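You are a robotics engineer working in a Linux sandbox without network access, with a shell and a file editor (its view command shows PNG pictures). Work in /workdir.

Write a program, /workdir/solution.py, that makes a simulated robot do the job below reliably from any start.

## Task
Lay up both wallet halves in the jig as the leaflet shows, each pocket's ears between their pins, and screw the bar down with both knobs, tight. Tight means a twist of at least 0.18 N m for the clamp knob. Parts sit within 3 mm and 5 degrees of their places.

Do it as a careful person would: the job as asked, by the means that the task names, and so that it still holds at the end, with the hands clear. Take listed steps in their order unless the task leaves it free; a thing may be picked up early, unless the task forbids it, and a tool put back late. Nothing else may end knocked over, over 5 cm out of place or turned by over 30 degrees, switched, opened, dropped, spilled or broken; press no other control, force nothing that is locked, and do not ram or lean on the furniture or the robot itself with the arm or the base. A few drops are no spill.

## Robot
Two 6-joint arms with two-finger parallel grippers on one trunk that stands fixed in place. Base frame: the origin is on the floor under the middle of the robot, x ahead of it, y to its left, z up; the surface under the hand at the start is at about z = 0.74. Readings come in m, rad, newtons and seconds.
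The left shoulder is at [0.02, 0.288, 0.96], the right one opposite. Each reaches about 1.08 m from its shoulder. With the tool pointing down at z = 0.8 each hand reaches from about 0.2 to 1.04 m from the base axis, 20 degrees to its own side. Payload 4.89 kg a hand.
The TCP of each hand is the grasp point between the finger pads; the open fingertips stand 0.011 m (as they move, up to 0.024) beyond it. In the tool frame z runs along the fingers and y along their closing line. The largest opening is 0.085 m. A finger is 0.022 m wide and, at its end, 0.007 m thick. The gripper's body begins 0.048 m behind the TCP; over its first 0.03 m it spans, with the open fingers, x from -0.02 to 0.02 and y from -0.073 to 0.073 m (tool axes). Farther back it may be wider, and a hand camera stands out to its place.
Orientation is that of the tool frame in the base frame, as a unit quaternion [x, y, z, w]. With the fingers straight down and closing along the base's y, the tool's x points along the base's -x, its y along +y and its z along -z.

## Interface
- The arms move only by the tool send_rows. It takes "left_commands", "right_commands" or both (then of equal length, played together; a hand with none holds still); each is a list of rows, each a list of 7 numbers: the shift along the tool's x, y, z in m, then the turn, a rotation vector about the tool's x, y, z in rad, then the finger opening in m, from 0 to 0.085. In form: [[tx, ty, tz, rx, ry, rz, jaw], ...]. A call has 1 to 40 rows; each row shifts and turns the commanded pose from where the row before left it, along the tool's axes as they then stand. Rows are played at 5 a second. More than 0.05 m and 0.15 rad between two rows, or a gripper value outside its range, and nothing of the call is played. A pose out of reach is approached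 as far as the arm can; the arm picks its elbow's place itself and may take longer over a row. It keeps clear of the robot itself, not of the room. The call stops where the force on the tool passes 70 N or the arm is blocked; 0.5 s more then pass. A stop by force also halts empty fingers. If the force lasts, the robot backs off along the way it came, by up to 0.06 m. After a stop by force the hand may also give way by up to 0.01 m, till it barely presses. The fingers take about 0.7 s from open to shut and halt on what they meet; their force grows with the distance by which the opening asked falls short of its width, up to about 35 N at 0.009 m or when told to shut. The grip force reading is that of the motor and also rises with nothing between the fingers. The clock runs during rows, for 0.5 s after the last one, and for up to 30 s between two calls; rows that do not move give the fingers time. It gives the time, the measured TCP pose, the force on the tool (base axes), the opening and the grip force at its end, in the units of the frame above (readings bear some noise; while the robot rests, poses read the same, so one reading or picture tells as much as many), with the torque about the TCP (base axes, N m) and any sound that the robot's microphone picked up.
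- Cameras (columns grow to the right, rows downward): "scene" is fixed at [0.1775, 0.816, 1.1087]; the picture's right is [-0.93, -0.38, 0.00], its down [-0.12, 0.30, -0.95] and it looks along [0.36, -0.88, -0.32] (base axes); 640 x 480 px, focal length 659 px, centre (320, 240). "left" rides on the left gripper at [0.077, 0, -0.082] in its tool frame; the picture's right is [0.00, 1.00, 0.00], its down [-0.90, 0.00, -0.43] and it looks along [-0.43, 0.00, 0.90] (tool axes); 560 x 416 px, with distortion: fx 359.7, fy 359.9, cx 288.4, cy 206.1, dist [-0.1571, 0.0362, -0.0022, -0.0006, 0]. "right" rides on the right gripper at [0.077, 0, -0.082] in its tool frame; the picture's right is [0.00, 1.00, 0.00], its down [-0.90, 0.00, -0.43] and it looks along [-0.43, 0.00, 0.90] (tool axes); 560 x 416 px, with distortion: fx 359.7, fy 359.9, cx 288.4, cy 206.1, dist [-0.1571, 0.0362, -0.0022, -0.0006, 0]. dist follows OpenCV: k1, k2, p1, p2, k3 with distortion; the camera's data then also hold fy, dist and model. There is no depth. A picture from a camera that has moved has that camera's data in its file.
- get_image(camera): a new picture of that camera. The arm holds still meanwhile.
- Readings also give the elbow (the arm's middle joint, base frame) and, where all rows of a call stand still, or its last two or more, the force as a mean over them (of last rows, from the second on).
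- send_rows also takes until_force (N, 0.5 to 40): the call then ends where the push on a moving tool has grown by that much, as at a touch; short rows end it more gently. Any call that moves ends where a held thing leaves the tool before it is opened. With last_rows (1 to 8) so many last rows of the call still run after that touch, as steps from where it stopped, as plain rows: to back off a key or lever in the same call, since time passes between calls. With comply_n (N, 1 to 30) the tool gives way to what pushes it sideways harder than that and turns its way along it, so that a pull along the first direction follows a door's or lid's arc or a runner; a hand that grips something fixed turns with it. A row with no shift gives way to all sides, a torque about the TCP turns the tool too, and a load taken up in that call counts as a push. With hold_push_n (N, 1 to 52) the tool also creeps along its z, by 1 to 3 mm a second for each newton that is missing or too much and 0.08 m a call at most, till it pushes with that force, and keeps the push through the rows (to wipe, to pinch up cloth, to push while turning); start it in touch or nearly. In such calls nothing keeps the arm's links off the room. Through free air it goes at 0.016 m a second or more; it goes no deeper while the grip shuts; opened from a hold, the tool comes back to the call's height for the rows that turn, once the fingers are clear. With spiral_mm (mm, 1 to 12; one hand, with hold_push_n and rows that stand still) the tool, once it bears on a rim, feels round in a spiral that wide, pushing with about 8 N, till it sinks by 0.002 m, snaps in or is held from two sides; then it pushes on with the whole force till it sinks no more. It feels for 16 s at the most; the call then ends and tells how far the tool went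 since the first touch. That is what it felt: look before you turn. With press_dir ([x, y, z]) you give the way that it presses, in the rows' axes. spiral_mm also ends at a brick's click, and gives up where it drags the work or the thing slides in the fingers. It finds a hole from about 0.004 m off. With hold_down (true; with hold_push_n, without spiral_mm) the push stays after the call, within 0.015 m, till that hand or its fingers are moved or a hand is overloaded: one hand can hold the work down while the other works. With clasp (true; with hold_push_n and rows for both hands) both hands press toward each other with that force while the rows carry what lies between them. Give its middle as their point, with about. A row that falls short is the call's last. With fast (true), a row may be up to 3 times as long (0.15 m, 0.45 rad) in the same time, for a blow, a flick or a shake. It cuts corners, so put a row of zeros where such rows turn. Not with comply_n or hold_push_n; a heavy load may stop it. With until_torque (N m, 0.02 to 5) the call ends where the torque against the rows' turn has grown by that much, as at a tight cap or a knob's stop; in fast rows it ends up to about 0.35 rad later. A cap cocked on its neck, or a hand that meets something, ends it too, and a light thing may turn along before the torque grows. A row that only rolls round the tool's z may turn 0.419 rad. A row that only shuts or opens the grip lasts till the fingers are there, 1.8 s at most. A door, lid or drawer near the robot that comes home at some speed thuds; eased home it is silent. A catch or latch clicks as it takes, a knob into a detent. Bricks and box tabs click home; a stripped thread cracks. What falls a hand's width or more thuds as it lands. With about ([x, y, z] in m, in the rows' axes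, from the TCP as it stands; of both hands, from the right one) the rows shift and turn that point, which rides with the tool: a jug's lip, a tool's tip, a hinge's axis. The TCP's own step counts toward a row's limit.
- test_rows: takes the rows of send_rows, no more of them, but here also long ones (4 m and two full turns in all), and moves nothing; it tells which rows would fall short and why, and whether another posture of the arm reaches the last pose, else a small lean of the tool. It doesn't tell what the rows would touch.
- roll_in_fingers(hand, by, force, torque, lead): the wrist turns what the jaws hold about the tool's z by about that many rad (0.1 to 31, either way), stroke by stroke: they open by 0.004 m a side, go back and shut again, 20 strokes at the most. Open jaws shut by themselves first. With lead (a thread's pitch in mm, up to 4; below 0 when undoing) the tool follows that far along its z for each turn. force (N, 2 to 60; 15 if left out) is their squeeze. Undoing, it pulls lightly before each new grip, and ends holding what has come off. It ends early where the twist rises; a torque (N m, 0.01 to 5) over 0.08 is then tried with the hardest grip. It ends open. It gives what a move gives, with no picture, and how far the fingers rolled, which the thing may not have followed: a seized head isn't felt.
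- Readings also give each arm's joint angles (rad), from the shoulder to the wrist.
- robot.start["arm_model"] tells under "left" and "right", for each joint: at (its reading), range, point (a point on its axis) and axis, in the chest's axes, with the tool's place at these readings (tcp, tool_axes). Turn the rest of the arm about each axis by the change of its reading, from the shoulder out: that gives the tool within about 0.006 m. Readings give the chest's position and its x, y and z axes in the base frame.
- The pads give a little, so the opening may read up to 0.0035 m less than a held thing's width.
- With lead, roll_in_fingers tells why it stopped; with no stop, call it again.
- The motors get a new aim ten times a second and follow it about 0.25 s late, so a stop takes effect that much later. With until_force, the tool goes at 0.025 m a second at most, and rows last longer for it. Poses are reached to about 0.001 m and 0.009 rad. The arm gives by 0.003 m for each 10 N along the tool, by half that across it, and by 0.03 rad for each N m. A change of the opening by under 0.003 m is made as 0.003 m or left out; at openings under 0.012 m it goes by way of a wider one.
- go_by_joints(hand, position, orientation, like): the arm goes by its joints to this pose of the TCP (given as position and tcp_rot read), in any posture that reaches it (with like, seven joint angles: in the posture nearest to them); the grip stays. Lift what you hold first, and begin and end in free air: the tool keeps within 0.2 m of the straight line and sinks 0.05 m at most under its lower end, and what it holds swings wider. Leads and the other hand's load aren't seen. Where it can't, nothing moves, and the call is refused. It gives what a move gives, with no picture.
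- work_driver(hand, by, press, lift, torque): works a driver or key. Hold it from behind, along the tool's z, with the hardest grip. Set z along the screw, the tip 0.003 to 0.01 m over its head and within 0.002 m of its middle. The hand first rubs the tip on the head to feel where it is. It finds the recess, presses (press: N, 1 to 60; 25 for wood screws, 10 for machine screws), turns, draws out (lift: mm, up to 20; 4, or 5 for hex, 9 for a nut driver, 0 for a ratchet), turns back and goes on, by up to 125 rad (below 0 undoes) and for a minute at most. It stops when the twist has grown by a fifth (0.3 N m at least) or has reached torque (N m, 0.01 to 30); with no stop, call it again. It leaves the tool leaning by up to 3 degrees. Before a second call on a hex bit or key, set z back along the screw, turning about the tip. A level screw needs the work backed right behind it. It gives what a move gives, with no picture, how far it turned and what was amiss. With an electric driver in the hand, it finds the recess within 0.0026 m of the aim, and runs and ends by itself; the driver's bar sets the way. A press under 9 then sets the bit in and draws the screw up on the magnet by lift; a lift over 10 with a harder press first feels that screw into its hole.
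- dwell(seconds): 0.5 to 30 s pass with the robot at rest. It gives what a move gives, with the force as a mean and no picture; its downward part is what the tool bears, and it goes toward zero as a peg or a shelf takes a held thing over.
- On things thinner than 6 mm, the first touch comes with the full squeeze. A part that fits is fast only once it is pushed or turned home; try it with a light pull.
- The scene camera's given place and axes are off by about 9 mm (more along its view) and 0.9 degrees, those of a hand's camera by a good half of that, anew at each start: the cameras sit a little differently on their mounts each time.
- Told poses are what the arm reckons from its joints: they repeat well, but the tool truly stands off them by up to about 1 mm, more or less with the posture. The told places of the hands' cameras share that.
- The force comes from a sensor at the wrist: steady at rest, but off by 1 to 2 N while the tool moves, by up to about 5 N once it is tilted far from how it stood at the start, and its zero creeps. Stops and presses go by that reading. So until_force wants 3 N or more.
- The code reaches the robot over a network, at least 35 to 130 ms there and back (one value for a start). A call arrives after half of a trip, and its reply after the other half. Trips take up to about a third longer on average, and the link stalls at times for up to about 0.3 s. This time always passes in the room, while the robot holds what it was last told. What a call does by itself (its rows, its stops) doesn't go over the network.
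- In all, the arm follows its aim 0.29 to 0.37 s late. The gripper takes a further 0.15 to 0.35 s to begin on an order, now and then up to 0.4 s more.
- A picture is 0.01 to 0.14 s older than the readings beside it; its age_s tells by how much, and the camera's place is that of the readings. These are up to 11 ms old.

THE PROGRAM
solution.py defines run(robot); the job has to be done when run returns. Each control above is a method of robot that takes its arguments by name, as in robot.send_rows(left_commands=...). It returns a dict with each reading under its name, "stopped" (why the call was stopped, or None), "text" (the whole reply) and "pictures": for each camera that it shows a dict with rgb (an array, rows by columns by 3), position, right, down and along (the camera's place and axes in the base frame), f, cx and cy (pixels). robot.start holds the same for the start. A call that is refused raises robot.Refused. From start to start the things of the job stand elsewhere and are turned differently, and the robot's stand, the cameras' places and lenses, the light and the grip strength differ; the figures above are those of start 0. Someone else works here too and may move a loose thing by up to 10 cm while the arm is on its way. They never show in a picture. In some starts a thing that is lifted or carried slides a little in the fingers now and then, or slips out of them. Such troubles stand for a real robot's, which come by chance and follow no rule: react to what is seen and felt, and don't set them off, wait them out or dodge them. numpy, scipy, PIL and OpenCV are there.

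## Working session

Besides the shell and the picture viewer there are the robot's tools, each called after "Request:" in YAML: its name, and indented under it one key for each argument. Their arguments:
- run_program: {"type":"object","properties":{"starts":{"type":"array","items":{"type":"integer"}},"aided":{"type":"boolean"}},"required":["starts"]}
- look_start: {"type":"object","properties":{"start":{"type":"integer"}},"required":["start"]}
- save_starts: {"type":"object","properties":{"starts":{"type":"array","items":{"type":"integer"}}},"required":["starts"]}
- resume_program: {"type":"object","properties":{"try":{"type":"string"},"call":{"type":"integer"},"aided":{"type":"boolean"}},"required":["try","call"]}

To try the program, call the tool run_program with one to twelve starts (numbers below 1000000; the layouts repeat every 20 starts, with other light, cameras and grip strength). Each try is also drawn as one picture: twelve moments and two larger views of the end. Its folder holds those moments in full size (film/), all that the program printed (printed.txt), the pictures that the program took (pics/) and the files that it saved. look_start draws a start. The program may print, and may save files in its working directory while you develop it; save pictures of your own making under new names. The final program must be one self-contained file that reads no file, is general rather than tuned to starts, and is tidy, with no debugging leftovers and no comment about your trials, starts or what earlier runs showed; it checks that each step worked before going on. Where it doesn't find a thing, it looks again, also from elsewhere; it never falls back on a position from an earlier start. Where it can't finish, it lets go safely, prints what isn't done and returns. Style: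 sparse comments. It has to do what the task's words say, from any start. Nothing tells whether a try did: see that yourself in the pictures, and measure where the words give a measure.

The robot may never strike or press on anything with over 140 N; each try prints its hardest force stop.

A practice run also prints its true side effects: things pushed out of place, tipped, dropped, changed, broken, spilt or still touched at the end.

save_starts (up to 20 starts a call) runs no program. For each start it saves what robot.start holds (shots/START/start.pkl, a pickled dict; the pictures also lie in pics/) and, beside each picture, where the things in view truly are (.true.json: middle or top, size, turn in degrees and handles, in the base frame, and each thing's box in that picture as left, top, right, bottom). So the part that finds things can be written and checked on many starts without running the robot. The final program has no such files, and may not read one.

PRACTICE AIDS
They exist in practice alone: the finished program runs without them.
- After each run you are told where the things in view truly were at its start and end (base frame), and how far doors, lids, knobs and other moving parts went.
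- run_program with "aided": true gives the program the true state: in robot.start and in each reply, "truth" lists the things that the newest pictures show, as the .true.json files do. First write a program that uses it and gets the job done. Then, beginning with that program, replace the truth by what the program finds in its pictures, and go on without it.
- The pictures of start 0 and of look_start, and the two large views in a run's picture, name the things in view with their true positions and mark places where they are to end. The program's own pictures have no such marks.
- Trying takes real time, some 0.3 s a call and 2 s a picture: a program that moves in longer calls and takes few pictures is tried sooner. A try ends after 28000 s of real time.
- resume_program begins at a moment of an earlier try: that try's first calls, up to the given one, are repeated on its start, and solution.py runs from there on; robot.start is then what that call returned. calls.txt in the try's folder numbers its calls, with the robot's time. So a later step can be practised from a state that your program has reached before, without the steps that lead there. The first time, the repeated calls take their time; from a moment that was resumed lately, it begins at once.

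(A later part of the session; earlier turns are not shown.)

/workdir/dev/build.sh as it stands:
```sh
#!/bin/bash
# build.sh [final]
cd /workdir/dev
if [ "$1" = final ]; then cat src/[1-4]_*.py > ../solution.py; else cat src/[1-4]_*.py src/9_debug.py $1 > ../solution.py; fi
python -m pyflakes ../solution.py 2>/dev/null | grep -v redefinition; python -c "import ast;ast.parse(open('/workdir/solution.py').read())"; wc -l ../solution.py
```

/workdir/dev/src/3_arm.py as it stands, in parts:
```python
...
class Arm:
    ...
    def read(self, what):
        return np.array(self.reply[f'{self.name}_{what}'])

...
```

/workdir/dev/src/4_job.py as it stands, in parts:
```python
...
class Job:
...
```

Request:
run_program:
  starts: [200,201,202,203,204,205,206,207,208,209,210,211]

```text
start 200: the program ran to its end; ended at 958 s after 340 calls; force stops 0; side effects: none; picture: runs/039_start200/film.png
truly, at the start (base frame, m): wallet jig middle [0.625, -0.08, 0.77], turned -90.0 degrees; black lining middle [0.612, 0.331, 0.759], turned -93.0 degrees; tan skived pocket middle [0.473, 0.236, 0.759], turned -93.0 degrees; natural skived pocket middle [0.468, 0.134, 0.759], turned -93.0 degrees; tan skived pocket middle [0.478, 0.338, 0.759], turned -93.0 degrees; red tooled pocket middle [0.587, 0.23, 0.759], turned -93.0 degrees; black lining middle [0.606, -0.492, 0.759], turned -93.0 degrees; tan skived pocket middle [0.472, -0.486, 0.759], turned -93.0 degrees; natural skived pocket middle [0.482, -0.282, 0.759], turned -93.0 degrees; tan skived pocket middle [0.477, -0.384, 0.759], turned -93.0 degrees; red tooled pocket middle [0.591, -0.39, 0.759], turned -93.0 degrees; clamp bar middle [0.716, -0.396, 0.757], turned -93.0 degrees;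 clamp knob middle [0.582, 0.128, 0.757], turned -93.0 degrees; clamp knob middle [0.596, -0.288, 0.757], turned -93.0 degrees; parts board middle [0.579, -0.389, 0.749], turned -93.0 degrees; parts board middle [0.575, 0.231, 0.749], turned -93.0 degrees
truly, at the end (base frame, m): wallet jig middle [0.624, -0.079, 0.77], turned -90.0 degrees; black lining middle [0.626, -0.023, 0.768], turned -90.0 degrees; tan skived pocket middle [0.607, -0.024, 0.773], turned -89.0 degrees; natural skived pocket middle [0.621, -0.024, 0.771], turned -89.0 degrees; tan skived pocket middle [0.635, -0.024, 0.769], turned -89.0 degrees; red tooled pocket middle [0.597, -0.023, 0.774], turned -90.0 degrees; black lining middle [0.626, -0.135, 0.768], turned -90.0 degrees; tan skived pocket middle [0.635, -0.136, 0.769], turned -90.0 degrees; natural skived pocket middle [0.621, -0.136, 0.771], turned -90.0 degrees; tan skived pocket middle [0.607, -0.136, 0.772], turned -90.0 degrees; red tooled pocket middle [0.597, -0.135, 0.774], turned -90.0 degrees; clamp bar middle [0.602, -0.079, 0.783], turned -90.0 degrees; clamp knob middle [0.602, 0.031, 0.799], turned -120.0 degrees; clamp knob middle [0.602, -0.189, 0.799], turned -123.0 degrees; parts board middle [0.579, -0.389, 0.749], turned -93.0 degrees; parts board middle [0.575, 0.231, 0.749], turned -93.0 degrees

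start 201: the program ran to its end; ended at 983 s after 344 calls; force stops 0; side effects: none; picture: runs/039_start201/film.png
truly, at the start (base frame, m): wallet jig middle [0.525, 0.02, 0.77], turned -90.0 degrees; black lining middle [0.511, 0.459, 0.759], turned -85.0 degrees; tan skived pocket middle [0.386, 0.346, 0.759], turned -85.0 degrees; natural skived pocket middle [0.394, 0.245, 0.759], turned -85.0 degrees; tan skived pocket middle [0.377, 0.448, 0.759], turned -85.0 degrees; red tooled pocket middle [0.499, 0.356, 0.759], turned -85.0 degrees; black lining middle [0.51, -0.383, 0.759], turned -89.0 degrees; tan skived pocket middle [0.376, -0.386, 0.759], turned -89.0 degrees; natural skived pocket middle [0.371, -0.182, 0.759], turned -89.0 degrees; tan skived pocket middle [0.373, -0.284, 0.759], turned -89.0 degrees; red tooled pocket middle [0.487, -0.281, 0.759], turned -89.0 degrees; clamp bar middle [0.613, -0.279, 0.757], turned -89.0 degrees; clamp knob middle [0.508, 0.254, 0.757], turned -85.0 degrees; clamp knob middle [0.485, -0.179, 0.757], turned -89.0 degrees; parts board middle [0.475, -0.282, 0.749], turned -89.0 degrees; parts board middle [0.487, 0.355, 0.749], turned -85.0 degrees
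truly, at the end (base frame, m): wallet jig middle [0.524, 0.02, 0.77], turned -90.0 degrees; black lining middle [0.526, 0.076, 0.768], turned -90.0 degrees; tan skived pocket middle [0.536, 0.077, 0.769], turned -90.0 degrees; natural skived pocket middle [0.522, 0.077, 0.771], turned -90.0 degrees; tan skived pocket middle [0.508, 0.077, 0.773], turned -90.0 degrees; red tooled pocket middle [0.498, 0.076, 0.774], turned -90.0 degrees; black lining middle [0.527, -0.035, 0.768], turned -90.0 degrees; tan skived pocket middle [0.536, -0.035, 0.769], turned -90.0 degrees; natural skived pocket middle [0.522, -0.036, 0.771], turned -90.0 degrees; tan skived pocket middle [0.508, -0.035, 0.773], turned -90.0 degrees; red tooled pocket middle [0.498, -0.035, 0.774], turned -90.0 degrees; clamp bar middle [0.502, 0.02, 0.783], turned -90.0 degrees; clamp knob middle [0.503, 0.13, 0.799], turned -135.0 degrees; clamp knob middle [0.502, -0.09, 0.799], turned -130.0 degrees; parts board middle [0.475, -0.282, 0.749], turned -89.0 degrees; parts board middle [0.487, 0.355, 0.749], turned -85.0 degrees

start 202: the program ran to its end; ended at 968 s after 340 calls; force stops 0; side effects: none; picture: runs/039_start202/film.png
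truly, at the start (base frame, m): wallet jig middle [0.725, 0.02, 0.77], turned -90.0 degrees; black lining middle [0.726, 0.421, 0.759], turned -91.0 degrees; tan skived pocket middle [0.591, 0.321, 0.759], turned -91.0 degrees; natural skived pocket middle [0.589, 0.219, 0.759], turned -91.0 degrees; tan skived pocket middle [0.592, 0.423, 0.759], turned -91.0 degrees; red tooled pocket middle [0.704, 0.319, 0.759], turned -91.0 degrees; black lining middle [0.719, -0.408, 0.759], turned -89.0 degrees; tan skived pocket middle [0.585, -0.412, 0.759], turned -89.0 degrees; natural skived pocket middle [0.58, -0.208, 0.759], turned -89.0 degrees; tan skived pocket middle [0.583, -0.31, 0.759], turned -89.0 degrees; red tooled pocket middle [0.697, -0.307, 0.759], turned -89.0 degrees; clamp bar middle [0.823, -0.304, 0.757], turned -89.0 degrees; clamp knob middle [0.703, 0.217, 0.757], turned -91.0 degrees; clamp knob middle [0.694, -0.205, 0.757], turned -89.0 degrees; parts board middle [0.692, 0.319, 0.749], turned -91.0 degrees; parts board middle [0.685, -0.307, 0.749], turned -89.0 degrees
truly, at the end (base frame, m): wallet jig middle [0.723, 0.02, 0.77], turned -90.0 degrees; black lining middle [0.726, 0.077, 0.768], turned -90.0 degrees; tan skived pocket middle [0.706, 0.075, 0.772], turned -90.0 degrees; natural skived pocket middle [0.72, 0.075, 0.771], turned -90.0 degrees; tan skived pocket middle [0.734, 0.075, 0.769], turned -90.0 degrees; red tooled pocket middle [0.696, 0.076, 0.774], turned -90.0 degrees; black lining middle [0.725, -0.036, 0.768], turned -90.0 degrees; tan skived pocket middle [0.735, -0.035, 0.769], turned -90.0 degrees; natural skived pocket middle [0.721, -0.035, 0.771], turned -90.0 degrees; tan skived pocket middle [0.706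, -0.035, 0.773], turned -90.0 degrees; red tooled pocket middle [0.697, -0.036, 0.774], turned -90.0 degrees; clamp bar middle [0.702, 0.02, 0.783], turned -90.0 degrees; clamp knob middle [0.701, 0.13, 0.799], turned -137.0 degrees; clamp knob middle [0.701, -0.09, 0.799], turned -124.0 degrees; parts board middle [0.685, -0.307, 0.749], turned -89.0 degrees; parts board middle [0.692, 0.319, 0.749], turned -91.0 degrees

start 203: the program ran to its end; ended at 965 s after 344 calls; force stops 0; side effects: none; picture: runs/039_start203/film.png
truly, at the start (base frame, m): wallet jig middle [0.725, 0.02, 0.77], turned -90.0 degrees; black lining middle [0.715, 0.447, 0.759], turned -88.0 degrees; tan skived pocket middle [0.584, 0.341, 0.759], turned -88.0 degrees; natural skived pocket middle [0.587, 0.239, 0.759], turned -88.0 degrees; tan skived pocket middle [0.581, 0.443, 0.759], turned -88.0 degrees; red tooled pocket middle [0.698, 0.344, 0.759], turned -88.0 degrees; black lining middle [0.704, -0.405, 0.759], turned -93.0 degrees; tan skived pocket middle [0.571, -0.399, 0.759], turned -93.0 degrees; natural skived pocket middle [0.58, -0.195, 0.759], turned -93.0 degrees; tan skived pocket middle [0.575, -0.297, 0.759], turned -93.0 degrees; red tooled pocket middle [0.689, -0.302, 0.759], turned -93.0 degrees; clamp bar middle [0.815, -0.308, 0.757], turned -93.0 degrees; clamp knob middle [0.701, 0.243, 0.757], turned -88.0 degrees; clamp knob middle [0.694, -0.2, 0.757], turned -93.0 degrees; parts board middle [0.677, -0.302, 0.749], turned -93.0 degrees; parts board middle [0.686, 0.344, 0.749], turned -88.0 degrees
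truly, at the end (base frame, m): wallet jig middle [0.724, 0.021, 0.77], turned -90.0 degrees; black lining middle [0.727, 0.077, 0.768], turned -90.0 degrees; tan skived pocket middle [0.735, 0.076, 0.769], turned -89.0 degrees; natural skived pocket middle [0.721, 0.076, 0.771], turned -89.0 degrees; tan skived pocket middle [0.707, 0.076, 0.772], turned -89.0 degrees; red tooled pocket middle [0.697, 0.077, 0.774], turned -90.0 degrees; black lining middle [0.726, -0.035, 0.768], turned -90.0 degrees; tan skived pocket middle [0.707, -0.036, 0.773], turned -89.0 degrees; natural skived pocket middle [0.721, -0.036, 0.771], turned -89.0 degrees; tan skived pocket middle [0.735, -0.036, 0.769], turned -90.0 degrees; red tooled pocket middle [0.697, -0.035, 0.774], turned -90.0 degrees; clamp bar middle [0.701, 0.021, 0.783], turned -90.0 degrees; clamp knob middle [0.702, 0.131, 0.799], turned -126.0 degrees; clamp knob middle [0.702, -0.089, 0.799], turned -119.0 degrees; parts board middle [0.677, -0.302, 0.749], turned -93.0 degrees; parts board middle [0.686, 0.344, 0.749], turned -88.0 degrees

start 204: the program ran to its end; ended at 992 s after 340 calls; force stops 0; side effects: none; picture: runs/039_start204/film.png
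truly, at the start (base frame, m): wallet jig middle [0.675, 0.02, 0.77], turned -90.0 degrees; black lining middle [0.677, 0.438, 0.759], turned -94.0 degrees; tan skived pocket middle [0.536, 0.346, 0.759], turned -94.0 degrees; natural skived pocket middle [0.529, 0.244, 0.759], turned -94.0 degrees; tan skived pocket middle [0.544, 0.447, 0.759], turned -94.0 degrees; red tooled pocket middle [0.65, 0.337, 0.759], turned -94.0 degrees; black lining middle [0.657, -0.389, 0.759], turned -93.0 degrees; tan skived pocket middle [0.523, -0.382, 0.759], turned -93.0 degrees; natural skived pocket middle [0.533, -0.178, 0.759], turned -93.0 degrees; tan skived pocket middle [0.528, -0.28, 0.759], turned -93.0 degrees; red tooled pocket middle [0.642, -0.286, 0.759], turned -93.0 degrees; clamp bar middle [0.768, -0.292, 0.757], turned -93.0 degrees; clamp knob middle [0.643, 0.236, 0.757], turned -94.0 degrees; clamp knob middle [0.647, -0.184, 0.757], turned -93.0 degrees; parts board middle [0.63, -0.285, 0.749], turned -93.0 degrees; parts board middle [0.638, 0.338, 0.749], turned -94.0 degrees
truly, at the end (base frame, m): wallet jig middle [0.674, 0.021, 0.77], turned -90.0 degrees; black lining middle [0.676, 0.077, 0.768], turned -90.0 degrees; tan skived pocket middle [0.657, 0.076, 0.772], turned -89.0 degrees; natural skived pocket middle [0.671, 0.076, 0.771], turned -90.0 degrees; tan skived pocket middle [0.685, 0.076, 0.769], turned -90.0 degrees; red tooled pocket middle [0.647, 0.076, 0.774], turned -90.0 degrees; black lining middle [0.676, -0.035, 0.768], turned -90.0 degrees; tan skived pocket middle [0.686, -0.035, 0.769], turned -90.0 degrees; natural skived pocket middle [0.672, -0.035, 0.771], turned -90.0 degrees; tan skived pocket middle [0.658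, -0.035, 0.773], turned -90.0 degrees; red tooled pocket middle [0.647, -0.036, 0.774], turned -90.0 degrees; clamp bar middle [0.652, 0.021, 0.783], turned -90.0 degrees; clamp knob middle [0.652, 0.131, 0.799], turned -125.0 degrees; clamp knob middle [0.652, -0.089, 0.799], turned -126.0 degrees; parts board middle [0.63, -0.285, 0.749], turned -93.0 degrees; parts board middle [0.638, 0.338, 0.749], turned -94.0 degrees

start 205: the program ran to its end; ended at 1025 s after 370 calls; force stops 0; side effects: none; picture: runs/039_start205/film.png
truly, at the start (base frame, m): wallet jig middle [0.525, 0.02, 0.77], turned -90.0 degrees; black lining middle [0.516, 0.436, 0.759], turned -94.0 degrees; tan skived pocket middle [0.376, 0.342, 0.759], turned -94.0 degrees; natural skived pocket middle [0.369, 0.24, 0.759], turned -94.0 degrees; tan skived pocket middle [0.382, 0.444, 0.759], turned -94.0 degrees; red tooled pocket middle [0.489, 0.335, 0.759], turned -94.0 degrees; black lining middle [0.518, -0.4, 0.759], turned -89.0 degrees; tan skived pocket middle [0.384, -0.401, 0.759], turned -89.0 degrees; natural skived pocket middle [0.383, -0.197, 0.759], turned -89.0 degrees; tan skived pocket middle [0.384, -0.299, 0.759], turned -89.0 degrees; red tooled pocket middle [0.498, -0.298, 0.759], turned -89.0 degrees; clamp bar middle [0.624, -0.297, 0.757], turned -89.0 degrees; clamp knob middle [0.483, 0.233, 0.757], turned -94.0 degrees; clamp knob middle [0.497, -0.196, 0.757], turned -89.0 degrees; wallet leaflet middle [0.779, 0.008, 0.873], turned -88.0 degrees; parts board middle [0.477, 0.336, 0.749], turned -94.0 degrees
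truly, at the end (base frame, m): wallet jig middle [0.524, 0.02, 0.77], turned -90.0 degrees; black lining middle [0.527, 0.076, 0.768], turned -90.0 degrees; tan skived pocket middle [0.536, 0.076, 0.769], turned -90.0 degrees; natural skived pocket middle [0.522, 0.076, 0.771], turned -90.0 degrees; tan skived pocket middle [0.508, 0.076, 0.773], turned -90.0 degrees; red tooled pocket middle [0.498, 0.076, 0.774], turned -90.0 degrees; black lining middle [0.526, -0.036, 0.768], turned -90.0 degrees; tan skived pocket middle [0.508, -0.035, 0.773], turned -90.0 degrees; natural skived pocket middle [0.522, -0.036, 0.771], turned -90.0 degrees; tan skived pocket middle [0.536, -0.036, 0.769], turned -90.0 degrees; red tooled pocket middle [0.498, -0.036, 0.774], turned -90.0 degrees; clamp bar middle [0.502, 0.02, 0.783], turned -90.0 degrees; clamp knob middle [0.502, 0.13, 0.799], turned -126.0 degrees; clamp knob middle [0.502, -0.09, 0.799], turned -121.0 degrees; parts board middle [0.486, -0.298, 0.749], turned -89.0 degrees; parts board middle [0.477, 0.336, 0.749], turned -94.0 degrees

start 206: the program ran to its end; ended at 992 s after 351 calls; force stops 0; side effects: none; picture: runs/039_start206/film.png
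truly, at the start (base frame, m): wallet jig middle [0.575, -0.08, 0.77], turned -90.0 degrees; black lining middle [0.555, 0.329, 0.759], turned -88.0 degrees; tan skived pocket middle [0.424, 0.223, 0.759], turned -88.0 degrees; natural skived pocket middle [0.427, 0.121, 0.759], turned -88.0 degrees; tan skived pocket middle [0.421, 0.325, 0.759], turned -88.0 degrees; red tooled pocket middle [0.538, 0.226, 0.759], turned -88.0 degrees; black lining middle [0.572, -0.485, 0.759], turned -92.0 degrees; tan skived pocket middle [0.439, -0.479, 0.759], turned -92.0 degrees; natural skived pocket middle [0.446, -0.276, 0.759], turned -92.0 degrees; tan skived pocket middle [0.442, -0.378, 0.759], turned -92.0 degrees; red tooled pocket middle [0.556, -0.382, 0.759], turned -92.0 degrees; clamp bar middle [0.682, -0.387, 0.757], turned -92.0 degrees; clamp knob middle [0.541, 0.124, 0.757], turned -88.0 degrees; clamp knob middle [0.553, -0.288, 0.757], turned -51.0 degrees; parts board middle [0.526, 0.226, 0.749], turned -88.0 degrees; parts board middle [0.544, -0.381, 0.749], turned -92.0 degrees
truly, at the end (base frame, m): wallet jig middle [0.574, -0.079, 0.77], turned -90.0 degrees; black lining middle [0.576, -0.023, 0.768], turned -90.0 degrees; tan skived pocket middle [0.557, -0.023, 0.773], turned -90.0 degrees; natural skived pocket middle [0.571, -0.024, 0.771], turned -90.0 degrees; tan skived pocket middle [0.586, -0.023, 0.769], turned -90.0 degrees; red tooled pocket middle [0.548, -0.024, 0.774], turned -90.0 degrees; black lining middle [0.575, -0.135, 0.768], turned -90.0 degrees; tan skived pocket middle [0.557, -0.136, 0.772], turned -89.0 degrees; natural skived pocket middle [0.571, -0.136, 0.771], turned -90.0 degrees; tan skived pocket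 middle [0.584, -0.136, 0.769], turned -90.0 degrees; red tooled pocket middle [0.547, -0.135, 0.774], turned -89.0 degrees; clamp bar middle [0.552, -0.079, 0.783], turned -90.0 degrees; clamp knob middle [0.552, 0.031, 0.799], turned -168.0 degrees; clamp knob middle [0.552, -0.189, 0.799], turned -76.0 degrees; parts board middle [0.526, 0.226, 0.749], turned -88.0 degrees; parts board middle [0.544, -0.381, 0.749], turned -92.0 degrees

start 207: the program ran to its end; ended at 1006 s after 345 calls; force stops 0; side effects: none; picture: runs/039_start207/film.png
truly, at the start (base frame, m): wallet jig middle [0.71, -0.084, 0.77], turned 1.0 degrees; black lining middle [0.711, 0.393, 0.759], turned -91.0 degrees; tan skived pocket middle [0.576, 0.293, 0.759], turned -91.0 degrees; natural skived pocket middle [0.575, 0.191, 0.759], turned -91.0 degrees; tan skived pocket middle [0.577, 0.395, 0.759], turned -91.0 degrees; red tooled pocket middle [0.69, 0.292, 0.759], turned -91.0 degrees; black lining middle [0.732, -0.437, 0.759], turned -90.0 degrees; tan skived pocket middle [0.598, -0.437, 0.759], turned -90.0 degrees; natural skived pocket middle [0.598, -0.233, 0.759], turned -90.0 degrees; tan skived pocket middle [0.598, -0.335, 0.759], turned -90.0 degrees; red tooled pocket middle [0.712, -0.335, 0.759], turned -90.0 degrees; clamp bar middle [0.838, -0.335, 0.757], turned -90.0 degrees; clamp knob middle [0.689, 0.19, 0.757], turned -91.0 degrees; clamp knob middle [0.712, -0.233, 0.757], turned -90.0 degrees; parts board middle [0.678, 0.292, 0.749], turned -91.0 degrees; parts board middle [0.7, -0.335, 0.749], turned -90.0 degrees
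truly, at the end (base frame, m): wallet jig middle [0.71, -0.084, 0.77], turned 0.0 degrees; black lining middle [0.654, -0.082, 0.768], turned 0.0 degrees; tan skived pocket middle [0.653, -0.1, 0.773], turned 0.0 degrees; natural skived pocket middle [0.654, -0.086, 0.771], turned 0.0 degrees; tan skived pocket middle [0.653, -0.073, 0.769], turned 0.0 degrees; red tooled pocket middle [0.654, -0.11, 0.774], turned 0.0 degrees; black lining middle [0.765, -0.081, 0.768], turned 0.0 degrees; tan skived pocket middle [0.766, -0.1, 0.773], turned 0.0 degrees; natural skived pocket middle [0.766, -0.086, 0.771], turned 0.0 degrees; tan skived pocket middle [0.765, -0.072, 0.769], turned 0.0 degrees; red tooled pocket middle [0.765, -0.11, 0.774], turned 0.0 degrees; clamp bar middle [0.709, -0.106, 0.783], turned 180.0 degrees; clamp knob middle [0.6, -0.106, 0.799], turned -29.0 degrees; clamp knob middle [0.82, -0.105, 0.799], turned -31.0 degrees; parts board middle [0.678, 0.292, 0.749], turned -91.0 degrees; parts board middle [0.7, -0.335, 0.749], turned -90.0 degrees

start 208: the program ran to its end; ended at 1021 s after 340 calls; force stops 0; side effects: none; picture: runs/039_start208/film.png
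truly, at the start (base frame, m): wallet jig middle [0.725, 0.02, 0.77], turned -90.0 degrees; black lining middle [0.716, 0.435, 0.759], turned -93.0 degrees; tan skived pocket middle [0.576, 0.341, 0.759], turned -93.0 degrees; natural skived pocket middle [0.57, 0.24, 0.759], turned -93.0 degrees; tan skived pocket middle [0.582, 0.443, 0.759], turned -93.0 degrees; red tooled pocket middle [0.69, 0.335, 0.759], turned -93.0 degrees; black lining middle [0.711, -0.396, 0.759], turned -89.0 degrees; tan skived pocket middle [0.577, -0.398, 0.759], turned -89.0 degrees; natural skived pocket middle [0.574, -0.194, 0.759], turned -89.0 degrees; tan skived pocket middle [0.575, -0.296, 0.759], turned -89.0 degrees; red tooled pocket middle [0.689, -0.294, 0.759], turned -89.0 degrees; clamp bar middle [0.815, -0.292, 0.757], turned -89.0 degrees; clamp knob middle [0.684, 0.233, 0.757], turned -93.0 degrees; clamp knob middle [0.688, -0.192, 0.757], turned -89.0 degrees; parts board middle [0.677, -0.294, 0.749], turned -89.0 degrees; parts board middle [0.678, 0.335, 0.749], turned -93.0 degrees
truly, at the end (base frame, m): wallet jig middle [0.724, 0.021, 0.77], turned -90.0 degrees; black lining middle [0.726, 0.076, 0.768], turned -90.0 degrees; tan skived pocket middle [0.736, 0.077, 0.769], turned -90.0 degrees; natural skived pocket middle [0.722, 0.077, 0.771], turned -90.0 degrees; tan skived pocket middle [0.708, 0.076, 0.773], turned -90.0 degrees; red tooled pocket middle [0.698, 0.076, 0.774], turned -90.0 degrees; black lining middle [0.726, -0.035, 0.768], turned -90.0 degrees; tan skived pocket middle [0.734, -0.036, 0.769], turned -90.0 degrees; natural skived pocket middle [0.721, -0.036, 0.771], turned -90.0 degrees; tan skived pocket middle [0.707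, -0.036, 0.772], turned -90.0 degrees; red tooled pocket middle [0.696, -0.036, 0.774], turned -90.0 degrees; clamp bar middle [0.702, 0.021, 0.783], turned -90.0 degrees; clamp knob middle [0.703, 0.131, 0.799], turned -123.0 degrees; clamp knob middle [0.702, -0.089, 0.799], turned -121.0 degrees; parts board middle [0.677, -0.294, 0.749], turned -89.0 degrees; parts board middle [0.678, 0.335, 0.749], turned -93.0 degrees

start 209: the program ran to its end; ended at 1022 s after 347 calls; force stops 0; side effects: none; picture: runs/039_start209/film.png
truly, at the start (base frame, m): wallet jig middle [0.556, -0.114, 0.77], turned 6.0 degrees; black lining middle [0.579, 0.341, 0.759], turned -93.0 degrees; tan skived pocket middle [0.439, 0.248, 0.759], turned -93.0 degrees; natural skived pocket middle [0.433, 0.146, 0.759], turned -93.0 degrees; tan skived pocket middle [0.446, 0.349, 0.759], turned -93.0 degrees; red tooled pocket middle [0.553, 0.241, 0.759], turned -93.0 degrees; black lining middle [0.554, -0.509, 0.759], turned -93.0 degrees; tan skived pocket middle [0.421, -0.501, 0.759], turned -93.0 degrees; natural skived pocket middle [0.433, -0.298, 0.759], turned -93.0 degrees; tan skived pocket middle [0.427, -0.399, 0.759], turned -93.0 degrees; red tooled pocket middle [0.54, -0.406, 0.759], turned -93.0 degrees; clamp bar middle [0.666, -0.414, 0.757], turned -93.0 degrees; clamp knob middle [0.547, 0.139, 0.757], turned -93.0 degrees; clamp knob middle [0.552, -0.29, 0.757], turned -27.0 degrees; parts board middle [0.528, -0.405, 0.749], turned -93.0 degrees; parts board middle [0.541, 0.241, 0.749], turned -93.0 degrees
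truly, at the end (base frame, m): wallet jig middle [0.556, -0.114, 0.77], turned 6.0 degrees; black lining middle [0.5, -0.117, 0.768], turned 6.0 degrees; tan skived pocket middle [0.5, -0.109, 0.769], turned 6.0 degrees; natural skived pocket middle [0.502, -0.123, 0.771], turned 7.0 degrees; tan skived pocket middle [0.503, -0.137, 0.773], turned 7.0 degrees; red tooled pocket middle [0.504, -0.146, 0.774], turned 6.0 degrees; black lining middle [0.612, -0.106, 0.768], turned 6.0 degrees; tan skived pocket middle [0.612, -0.097, 0.769], turned 7.0 degrees; natural skived pocket middle [0.612, -0.111, 0.771], turned 6.0 degrees; tan skived pocket middle [0.615, -0.125, 0.772], turned 7.0 degrees; red tooled pocket middle [0.615, -0.135, 0.774], turned 6.0 degrees; clamp bar middle [0.558, -0.135, 0.783], turned -174.0 degrees; clamp knob middle [0.449, -0.147, 0.799], turned -23.0 degrees; clamp knob middle [0.668, -0.124, 0.799], turned 20.0 degrees; parts board middle [0.528, -0.405, 0.749], turned -93.0 degrees; parts board middle [0.541, 0.241, 0.749], turned -93.0 degrees

start 210: the program ran to its end; ended at 958 s after 344 calls; force stops 0; side effects: none; picture: runs/039_start210/film.png
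truly, at the start (base frame, m): wallet jig middle [0.575, 0.02, 0.77], turned -90.0 degrees; black lining middle [0.568, 0.433, 0.759], turned -89.0 degrees; tan skived pocket middle [0.436, 0.329, 0.759], turned -89.0 degrees; natural skived pocket middle [0.437, 0.227, 0.759], turned -89.0 degrees; tan skived pocket middle [0.434, 0.431, 0.759], turned -89.0 degrees; red tooled pocket middle [0.55, 0.33, 0.759], turned -89.0 degrees; black lining middle [0.569, -0.412, 0.759], turned -86.0 degrees; tan skived pocket middle [0.436, -0.422, 0.759], turned -86.0 degrees; natural skived pocket middle [0.42, -0.218, 0.759], turned -86.0 degrees; tan skived pocket middle [0.428, -0.32, 0.759], turned -86.0 degrees; red tooled pocket middle [0.542, -0.312, 0.759], turned -86.0 degrees; clamp bar middle [0.667, -0.302, 0.757], turned -86.0 degrees; clamp knob middle [0.551, 0.228, 0.757], turned -89.0 degrees; clamp knob middle [0.521, -0.204, 0.757], turned 119.0 degrees; parts board middle [0.53, -0.312, 0.749], turned -86.0 degrees; parts board middle [0.538, 0.33, 0.749], turned -89.0 degrees
truly, at the end (base frame, m): wallet jig middle [0.574, 0.02, 0.77], turned -90.0 degrees; black lining middle [0.576, 0.076, 0.768], turned -90.0 degrees; tan skived pocket middle [0.557, 0.076, 0.773], turned -90.0 degrees; natural skived pocket middle [0.571, 0.076, 0.771], turned -90.0 degrees; tan skived pocket middle [0.585, 0.076, 0.769], turned -90.0 degrees; red tooled pocket middle [0.547, 0.076, 0.774], turned -90.0 degrees; black lining middle [0.575, -0.035, 0.768], turned -90.0 degrees; tan skived pocket middle [0.585, -0.035, 0.769], turned -90.0 degrees; natural skived pocket middle [0.571, -0.035, 0.771], turned -90.0 degrees; tan skived pocket middle [0.557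, -0.035, 0.773], turned -90.0 degrees; red tooled pocket middle [0.547, -0.035, 0.774], turned -90.0 degrees; clamp bar middle [0.552, 0.02, 0.783], turned -90.0 degrees; clamp knob middle [0.552, 0.13, 0.799], turned -125.0 degrees; clamp knob middle [0.551, -0.09, 0.799], turned 103.0 degrees; parts board middle [0.538, 0.33, 0.749], turned -89.0 degrees; parts board middle [0.53, -0.312, 0.749], turned -86.0 degrees

start 211: the program ran to its end; ended at 971 s after 340 calls; force stops 0; side effects: none; picture: runs/039_start211/film.png
truly, at the start (base frame, m): wallet jig middle [0.725, 0.02, 0.77], turned -90.0 degrees; black lining middle [0.73, 0.419, 0.759], turned -90.0 degrees; tan skived pocket middle [0.596, 0.318, 0.759], turned -90.0 degrees; natural skived pocket middle [0.595, 0.216, 0.759], turned -90.0 degrees; tan skived pocket middle [0.596, 0.42, 0.759], turned -90.0 degrees; red tooled pocket middle [0.71, 0.317, 0.759], turned -90.0 degrees; black lining middle [0.7, -0.404, 0.759], turned -92.0 degrees; tan skived pocket middle [0.566, -0.399, 0.759], turned -92.0 degrees; natural skived pocket middle [0.574, -0.195, 0.759], turned -92.0 degrees; tan skived pocket middle [0.57, -0.297, 0.759], turned -92.0 degrees; red tooled pocket middle [0.684, -0.301, 0.759], turned -92.0 degrees; clamp bar middle [0.81, -0.306, 0.757], turned -92.0 degrees; clamp knob middle [0.709, 0.215, 0.757], turned -90.0 degrees; clamp knob middle [0.688, -0.199, 0.757], turned -92.0 degrees; parts board middle [0.698, 0.317, 0.749], turned -90.0 degrees; parts board middle [0.672, -0.301, 0.749], turned -92.0 degrees
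truly, at the end (base frame, m): wallet jig middle [0.724, 0.02, 0.77], turned -90.0 degrees; black lining middle [0.726, 0.077, 0.768], turned -90.0 degrees; tan skived pocket middle [0.707, 0.075, 0.773], turned -89.0 degrees; natural skived pocket middle [0.721, 0.075, 0.771], turned -89.0 degrees; tan skived pocket middle [0.735, 0.075, 0.769], turned -90.0 degrees; red tooled pocket middle [0.697, 0.076, 0.774], turned -90.0 degrees; black lining middle [0.726, -0.036, 0.768], turned -90.0 degrees; tan skived pocket middle [0.707, -0.036, 0.773], turned -90.0 degrees; natural skived pocket middle [0.722, -0.036, 0.771], turned -90.0 degrees; tan skived pocket middle [0.736, -0.035, 0.769], turned -90.0 degrees; red tooled pocket middle [0.698, -0.036, 0.774], turned -90.0 degrees; clamp bar middle [0.703, 0.019, 0.783], turned -90.0 degrees; clamp knob middle [0.702, 0.13, 0.799], turned -126.0 degrees; clamp knob middle [0.702, -0.09, 0.799], turned -118.0 degrees; parts board middle [0.672, -0.301, 0.749], turned -92.0 degrees; parts board middle [0.698, 0.317, 0.749], turned -90.0 degrees
```

```bash
cd /workdir; cat runs/039_*/printed.txt | head; python - <<'E'
import glob,difflib
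def seq(r): return [l.split()[-1] for l in open(r+'/calls.txt')]
def pics(r): return sorted(p.split('/')[-1] for p in glob.glob(r+'/pics/*.png'))
for r in sorted(glob.glob('runs/039_*')):
    p=[x[4:-4][0] for x in pics(r)[3:]]
    import itertools
    print(r[-3:],[f'{k}{len(list(g))}' for k,g in itertools.groupby(p)])
E
```

```text
200 ['l6', 'r6', 'l7', 'r7', 'l7', 'r7', 'l7', 'r7', 'l7', 'r7', 'l7', 'r14', 'l9', 'r9']
201 ['l6', 'r6', 'l7', 'r7', 'l7', 'r7', 'l7', 'r8', 'l8', 'r7', 'l7', 'r14', 'l9', 'r9']
202 ['l6', 'r6', 'l7', 'r7', 'l7', 'r7', 'l7', 'r7', 'l7', 'r7', 'l7', 'r14', 'l9', 'r9']
203 ['l6', 'r6', 'l7', 'r7', 'l7', 'r8', 'l7', 'r7', 'l7', 'r8', 'l7', 'r14', 'l9', 'r9']
204 ['l6', 'r6', 'l7', 'r7', 'l7', 'r7', 'l7', 'r7', 'l7', 'r7', 'l7', 'r14', 'l9', 'r9']
205 ['l6', 'r6', 'l11', 'r8', 'l7', 'r7', 'l7', 'r7', 'l7', 'r8', 'l7', 'r19', 'l9', 'r9']
206 ['l6', 'r6', 'l7', 'r7', 'l7', 'r7', 'l7', 'r7', 'l7', 'r7', 'l7', 'r14', 'l13', 'r9']
207 ['l6', 'r6', 'l7', 'r7', 'l7', 'r7', 'l7', 'r7', 'l7', 'r7', 'l7', 'r14', 'l9', 'r9']
208 ['l6', 'r6', 'l7', 'r7', 'l7', 'r7', 'l7', 'r7', 'l7', 'r7', 'l7', 'r14', 'l9', 'r9']
209 ['l6', 'r6', 'l8', 'r7', 'l7', 'r7', 'l7', 'r7', 'l7', 'r7', 'l7', 'r14', 'l9', 'r9']
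210 ['l6', 'r6', 'l7', 'r7', 'l7', 'r8', 'l8', 'r7', 'l7', 'r7', 'l7', 'r14', 'l9', 'r9']
211 ['l6', 'r6', 'l7', 'r7', 'l7', 'r7', 'l7', 'r7', 'l7', 'r7', 'l7', 'r14', 'l9', 'r9']
```

```bash
cd /workdir; cp solution.py dev/final_v1.py; python - <<'E'
import glob,cv2,numpy as np
def pics(r): return sorted(glob.glob(r+'/pics/*.png'))[3:]
def tile(p): return cv2.putText(cv2.resize(cv2.imread(p),(280,208),interpolation=cv2.INTER_AREA),p.split('/')[1][-3:]+' '+p.split('/')[-1][:-4],(4,16),0,.5,(0,255,255),1)
a=pics('runs/039_start205'); b=pics('runs/039_start206')
sel=a[12:23]+a[-30:-18]+b[-22:-10]
t=[tile(p) for p in sel]; t+= [t[0]*0]*(-len(t)%7)
cv2.imwrite('/tmp/a.png',np.vstack([np.hstack(t[i:i+7]) for i in range(0,len(t),7)]))
E
```

```text
(no output)
```

View /tmp/a.png

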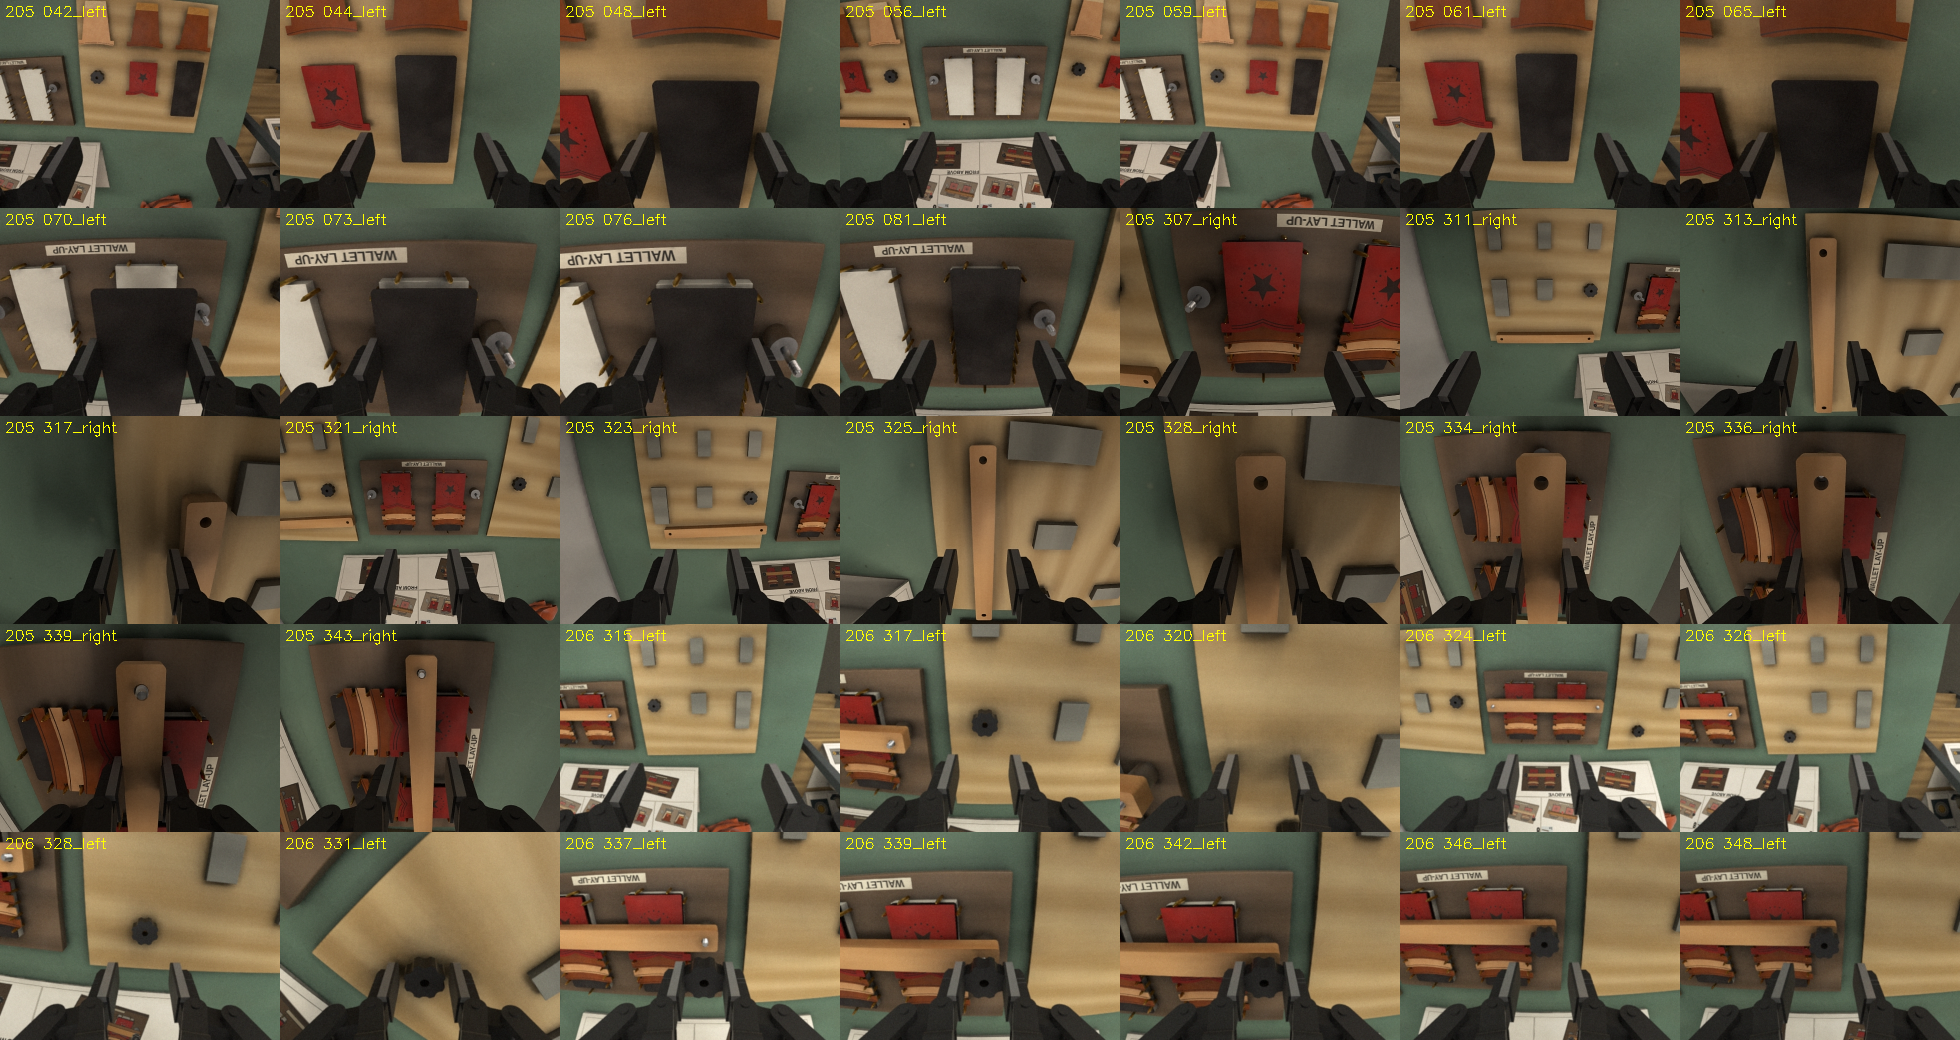

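```bash
cd /workdir; sed -n 34,46p runs/039_start205/calls.txt; cat > dev/x10.py <<'E'

_steps = Job.steps
Job.steps = lambda self: _steps(self)[:1]
_r2 = run
def run(robot):
    _r2(robot); print(open('log.txt').read()[:2500])
E
dev/build.sh x10.py
```

```text
34 83.2 s send_rows
35 85.7 s send_rows
36 85.8 s get_image
37 87.9 s send_rows
38 90.0 s send_rows
39 91.3 s send_rows
40 92.8 s send_rows
41 97.4 s send_rows
42 97.4 s get_image
43 105.4 s send_rows
44 105.5 s get_image
45 109.8 s send_rows
46 109.9 s get_image
1024 ../solution.py
```

Request:
run_program:
  starts: [205]
  aided: true

```text
start 205: the program ran to its end; ended at 141 s after 64 calls; force stops 0; side effects: none; picture: runs/040_start205/film.png
truly, at the start (base frame, m): wallet jig middle [0.525, 0.02, 0.77], turned -90.0 degrees; black lining middle [0.516, 0.436, 0.759], turned -94.0 degrees; tan skived pocket middle [0.376, 0.342, 0.759], turned -94.0 degrees; natural skived pocket middle [0.369, 0.24, 0.759], turned -94.0 degrees; tan skived pocket middle [0.382, 0.444, 0.759], turned -94.0 degrees; red tooled pocket middle [0.489, 0.335, 0.759], turned -94.0 degrees; black lining middle [0.518, -0.4, 0.759], turned -89.0 degrees; tan skived pocket middle [0.384, -0.401, 0.759], turned -89.0 degrees; natural skived pocket middle [0.383, -0.197, 0.759], turned -89.0 degrees; tan skived pocket middle [0.384, -0.299, 0.759], turned -89.0 degrees; red tooled pocket middle [0.498, -0.298, 0.759], turned -89.0 degrees; clamp bar middle [0.624, -0.297, 0.757], turned -89.0 degrees; clamp knob middle [0.483, 0.233, 0.757], turned -94.0 degrees; clamp knob middle [0.497, -0.196, 0.757], turned -89.0 degrees; wallet leaflet middle [0.779, 0.008, 0.873], turned -88.0 degrees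; parts board middle [0.477, 0.336, 0.749], turned -94.0 degrees
truly, at the end (base frame, m): wallet jig middle [0.525, 0.02, 0.77], turned -90.0 degrees; black lining middle [0.527, 0.077, 0.768], turned -90.0 degrees; tan skived pocket middle [0.376, 0.342, 0.759], turned -94.0 degrees; natural skived pocket middle [0.369, 0.24, 0.759], turned -94.0 degrees; tan skived pocket middle [0.382, 0.444, 0.759], turned -94.0 degrees; red tooled pocket middle [0.489, 0.335, 0.759], turned -94.0 degrees; black lining middle [0.518, -0.4, 0.759], turned -89.0 degrees; tan skived pocket middle [0.384, -0.401, 0.759], turned -89.0 degrees; natural skived pocket middle [0.383, -0.197, 0.759], turned -89.0 degrees; tan skived pocket middle [0.384, -0.299, 0.759], turned -89.0 degrees; red tooled pocket middle [0.498, -0.298, 0.759], turned -89.0 degrees; clamp bar middle [0.624, -0.297, 0.757], turned -89.0 degrees; clamp knob middle [0.483, 0.233, 0.757], turned -94.0 degrees; clamp knob middle [0.497, -0.196, 0.757], turned -89.0 degrees; parts board middle [0.486, -0.298, 0.749], turned -89.0 degrees; parts board middle [0.477, 0.336, 0.749], turned -94.0 degrees
3 5s] JIG True (526.5 21.7 740.0|y-0.01 p0.00 r0.00) best q0.98   TRUE err [1.5 1.7 0. ] yaw -90.0 tilt 0
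[13 32s] calibrated True left [ 1.   0.4 -1.7  2.2 -6.6 -5. ] (525.8 19.7 740.0|y0.11 p0.00 r0.00) q0.95 [0.92 0.99 1.11]   TRUE err [ 0.8 -0.3 -0. ] yaw -90.0 tilt 0
[17 42s] JIG True (524.4 19.6 740.0|y-0.04 p0.00 r0.00) best q0.89   TRUE err [-0.6 -0.4  0. ] yaw -90.0 tilt 0
[27 69s] calibrated True right [  2.2  -5.8   3.6 -12.6  -4.1   0.7] (523.8 20.6 740.0|y-0.09 p0.00 r0.00) q0.95 [0.92 0.99 1.11]   TRUE err [-1.2  0.6  0. ] yaw -90.0 tilt 0
[33 80s]   fit find (516.6 434.9 758.0|y-3.50 p0.00 r-0.00) q1.00/130 inhand (22.3 0.4 -92.8|y0.26 p0.10 r-0.02)   TRUE err [ 0.6 -1.1 -0.2] yaw -94.0 tilt 0
[33 80s] FIND left lining (516.6 434.9 758.0|y-3.50 p0.00 r-0.00) q1.00/130   TRUE err [ 0.6 -1.1 -0.2] yaw -94.0 tilt 0
[36 85s]   fit take (516.7 435.1 758.0|y-3.51 p0.00 r-0.00) q0.94/70 inhand (21.8 0.3 -12.5|y0.23 p0.10 r-0.00)   TRUE err [ 0.7 -0.9 -0.2] yaw -94.0 tilt 0
[38 90s]   ROBOT send_rows ['stopped in row 10 (left hand): the held thing left the tool; the commanded pose is now the measured one'] [0.4943, 0.4371, 0.8524] [0.7, -0.5, 0.1] 0.0488
[38 90s] TROUBLE the lining is not in the fingers
[42 97s] JIG True (525.6 19.6 740.0|y0.18 p-0.00 r0.00) best q0.85   TRUE err [ 0.6 -0.4  0. ] yaw -90.0 tilt 0
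[46 110s]   fit find (515.7 437.3 758.0|y-4.65 p0.00 r0.00) q0.99/129 inhand (22.0 0.3 -92.7|y-0.03 p0.12 r-0.22)   TRUE err [ 0.7 -0.7 -0.2] yaw -95.0 tilt 0
[46 110s] FIND left lining (515.7 437.3 758.0|y-4.65 p0.00 r-0.00) q0.99/129   TRUE err [ 0.7 -0.7 -0.2] yaw -95.0 tilt 0
[49 115s]   fit take (515.9 437.0 758.0|y-4.70 p0.00 r0.00) q0.95/71 inhand (21.9 0.5 -12.5|y-0.08 p0.11 r-0.19)   TRUE err [ 0.9 -1.  -0.2] yaw -95.0 tilt 0
[53 125s]   fit align (527.1 75.0 841.2|y-0.17 p-0.08 r-0.62) q0.95/52 inhand (21.9 0.3 -12.3|y0.04 p0.32 r-0.70)   TRUE err [ 1.1 -0.  -0. ] yaw -90.0 tilt 1
[53 125s]   jig (525.9 19.9 740.3|y0.14 p0.05 r0.02) q0.91/229
[55 127s]   fit align (527.3 76.3 784.6|y-0.18 p-0.44 r-0.17) q0.87/48 inhand (21.8 0.3 -12.1|y0.01 p0.12 r-0.95)   TRUE err [1.3 0.3 0.4] yaw -90.0 tilt 0
[55 127s]   jig (526.1 20.0 740.5|y0.10 p0.00 r-0.04) q0.89/133
[58 131s]   fit insert (528.3 76.5 776.3|y0.34 p0.02 r-0.30) q0.91/50 inhand (21.8 0.4 -12.0|y0.07 p0.12 r-0.91)   TRUE err [ 1.3 -0.5  0.1] yaw -90.0 tilt 0
[58 131s]   inserted [0.5056 0.0766 0.7888] [ 0.8 -0.4  1. ] 0.0601
[62 136s]   fit inspect (528.0 76.2 767.3|y0.03 p0
```

```bash
cd /workdir; dev/build.sh final; cmp solution.py dev/final_v1.py && echo same
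```

```text
959 ../solution.py
same
```

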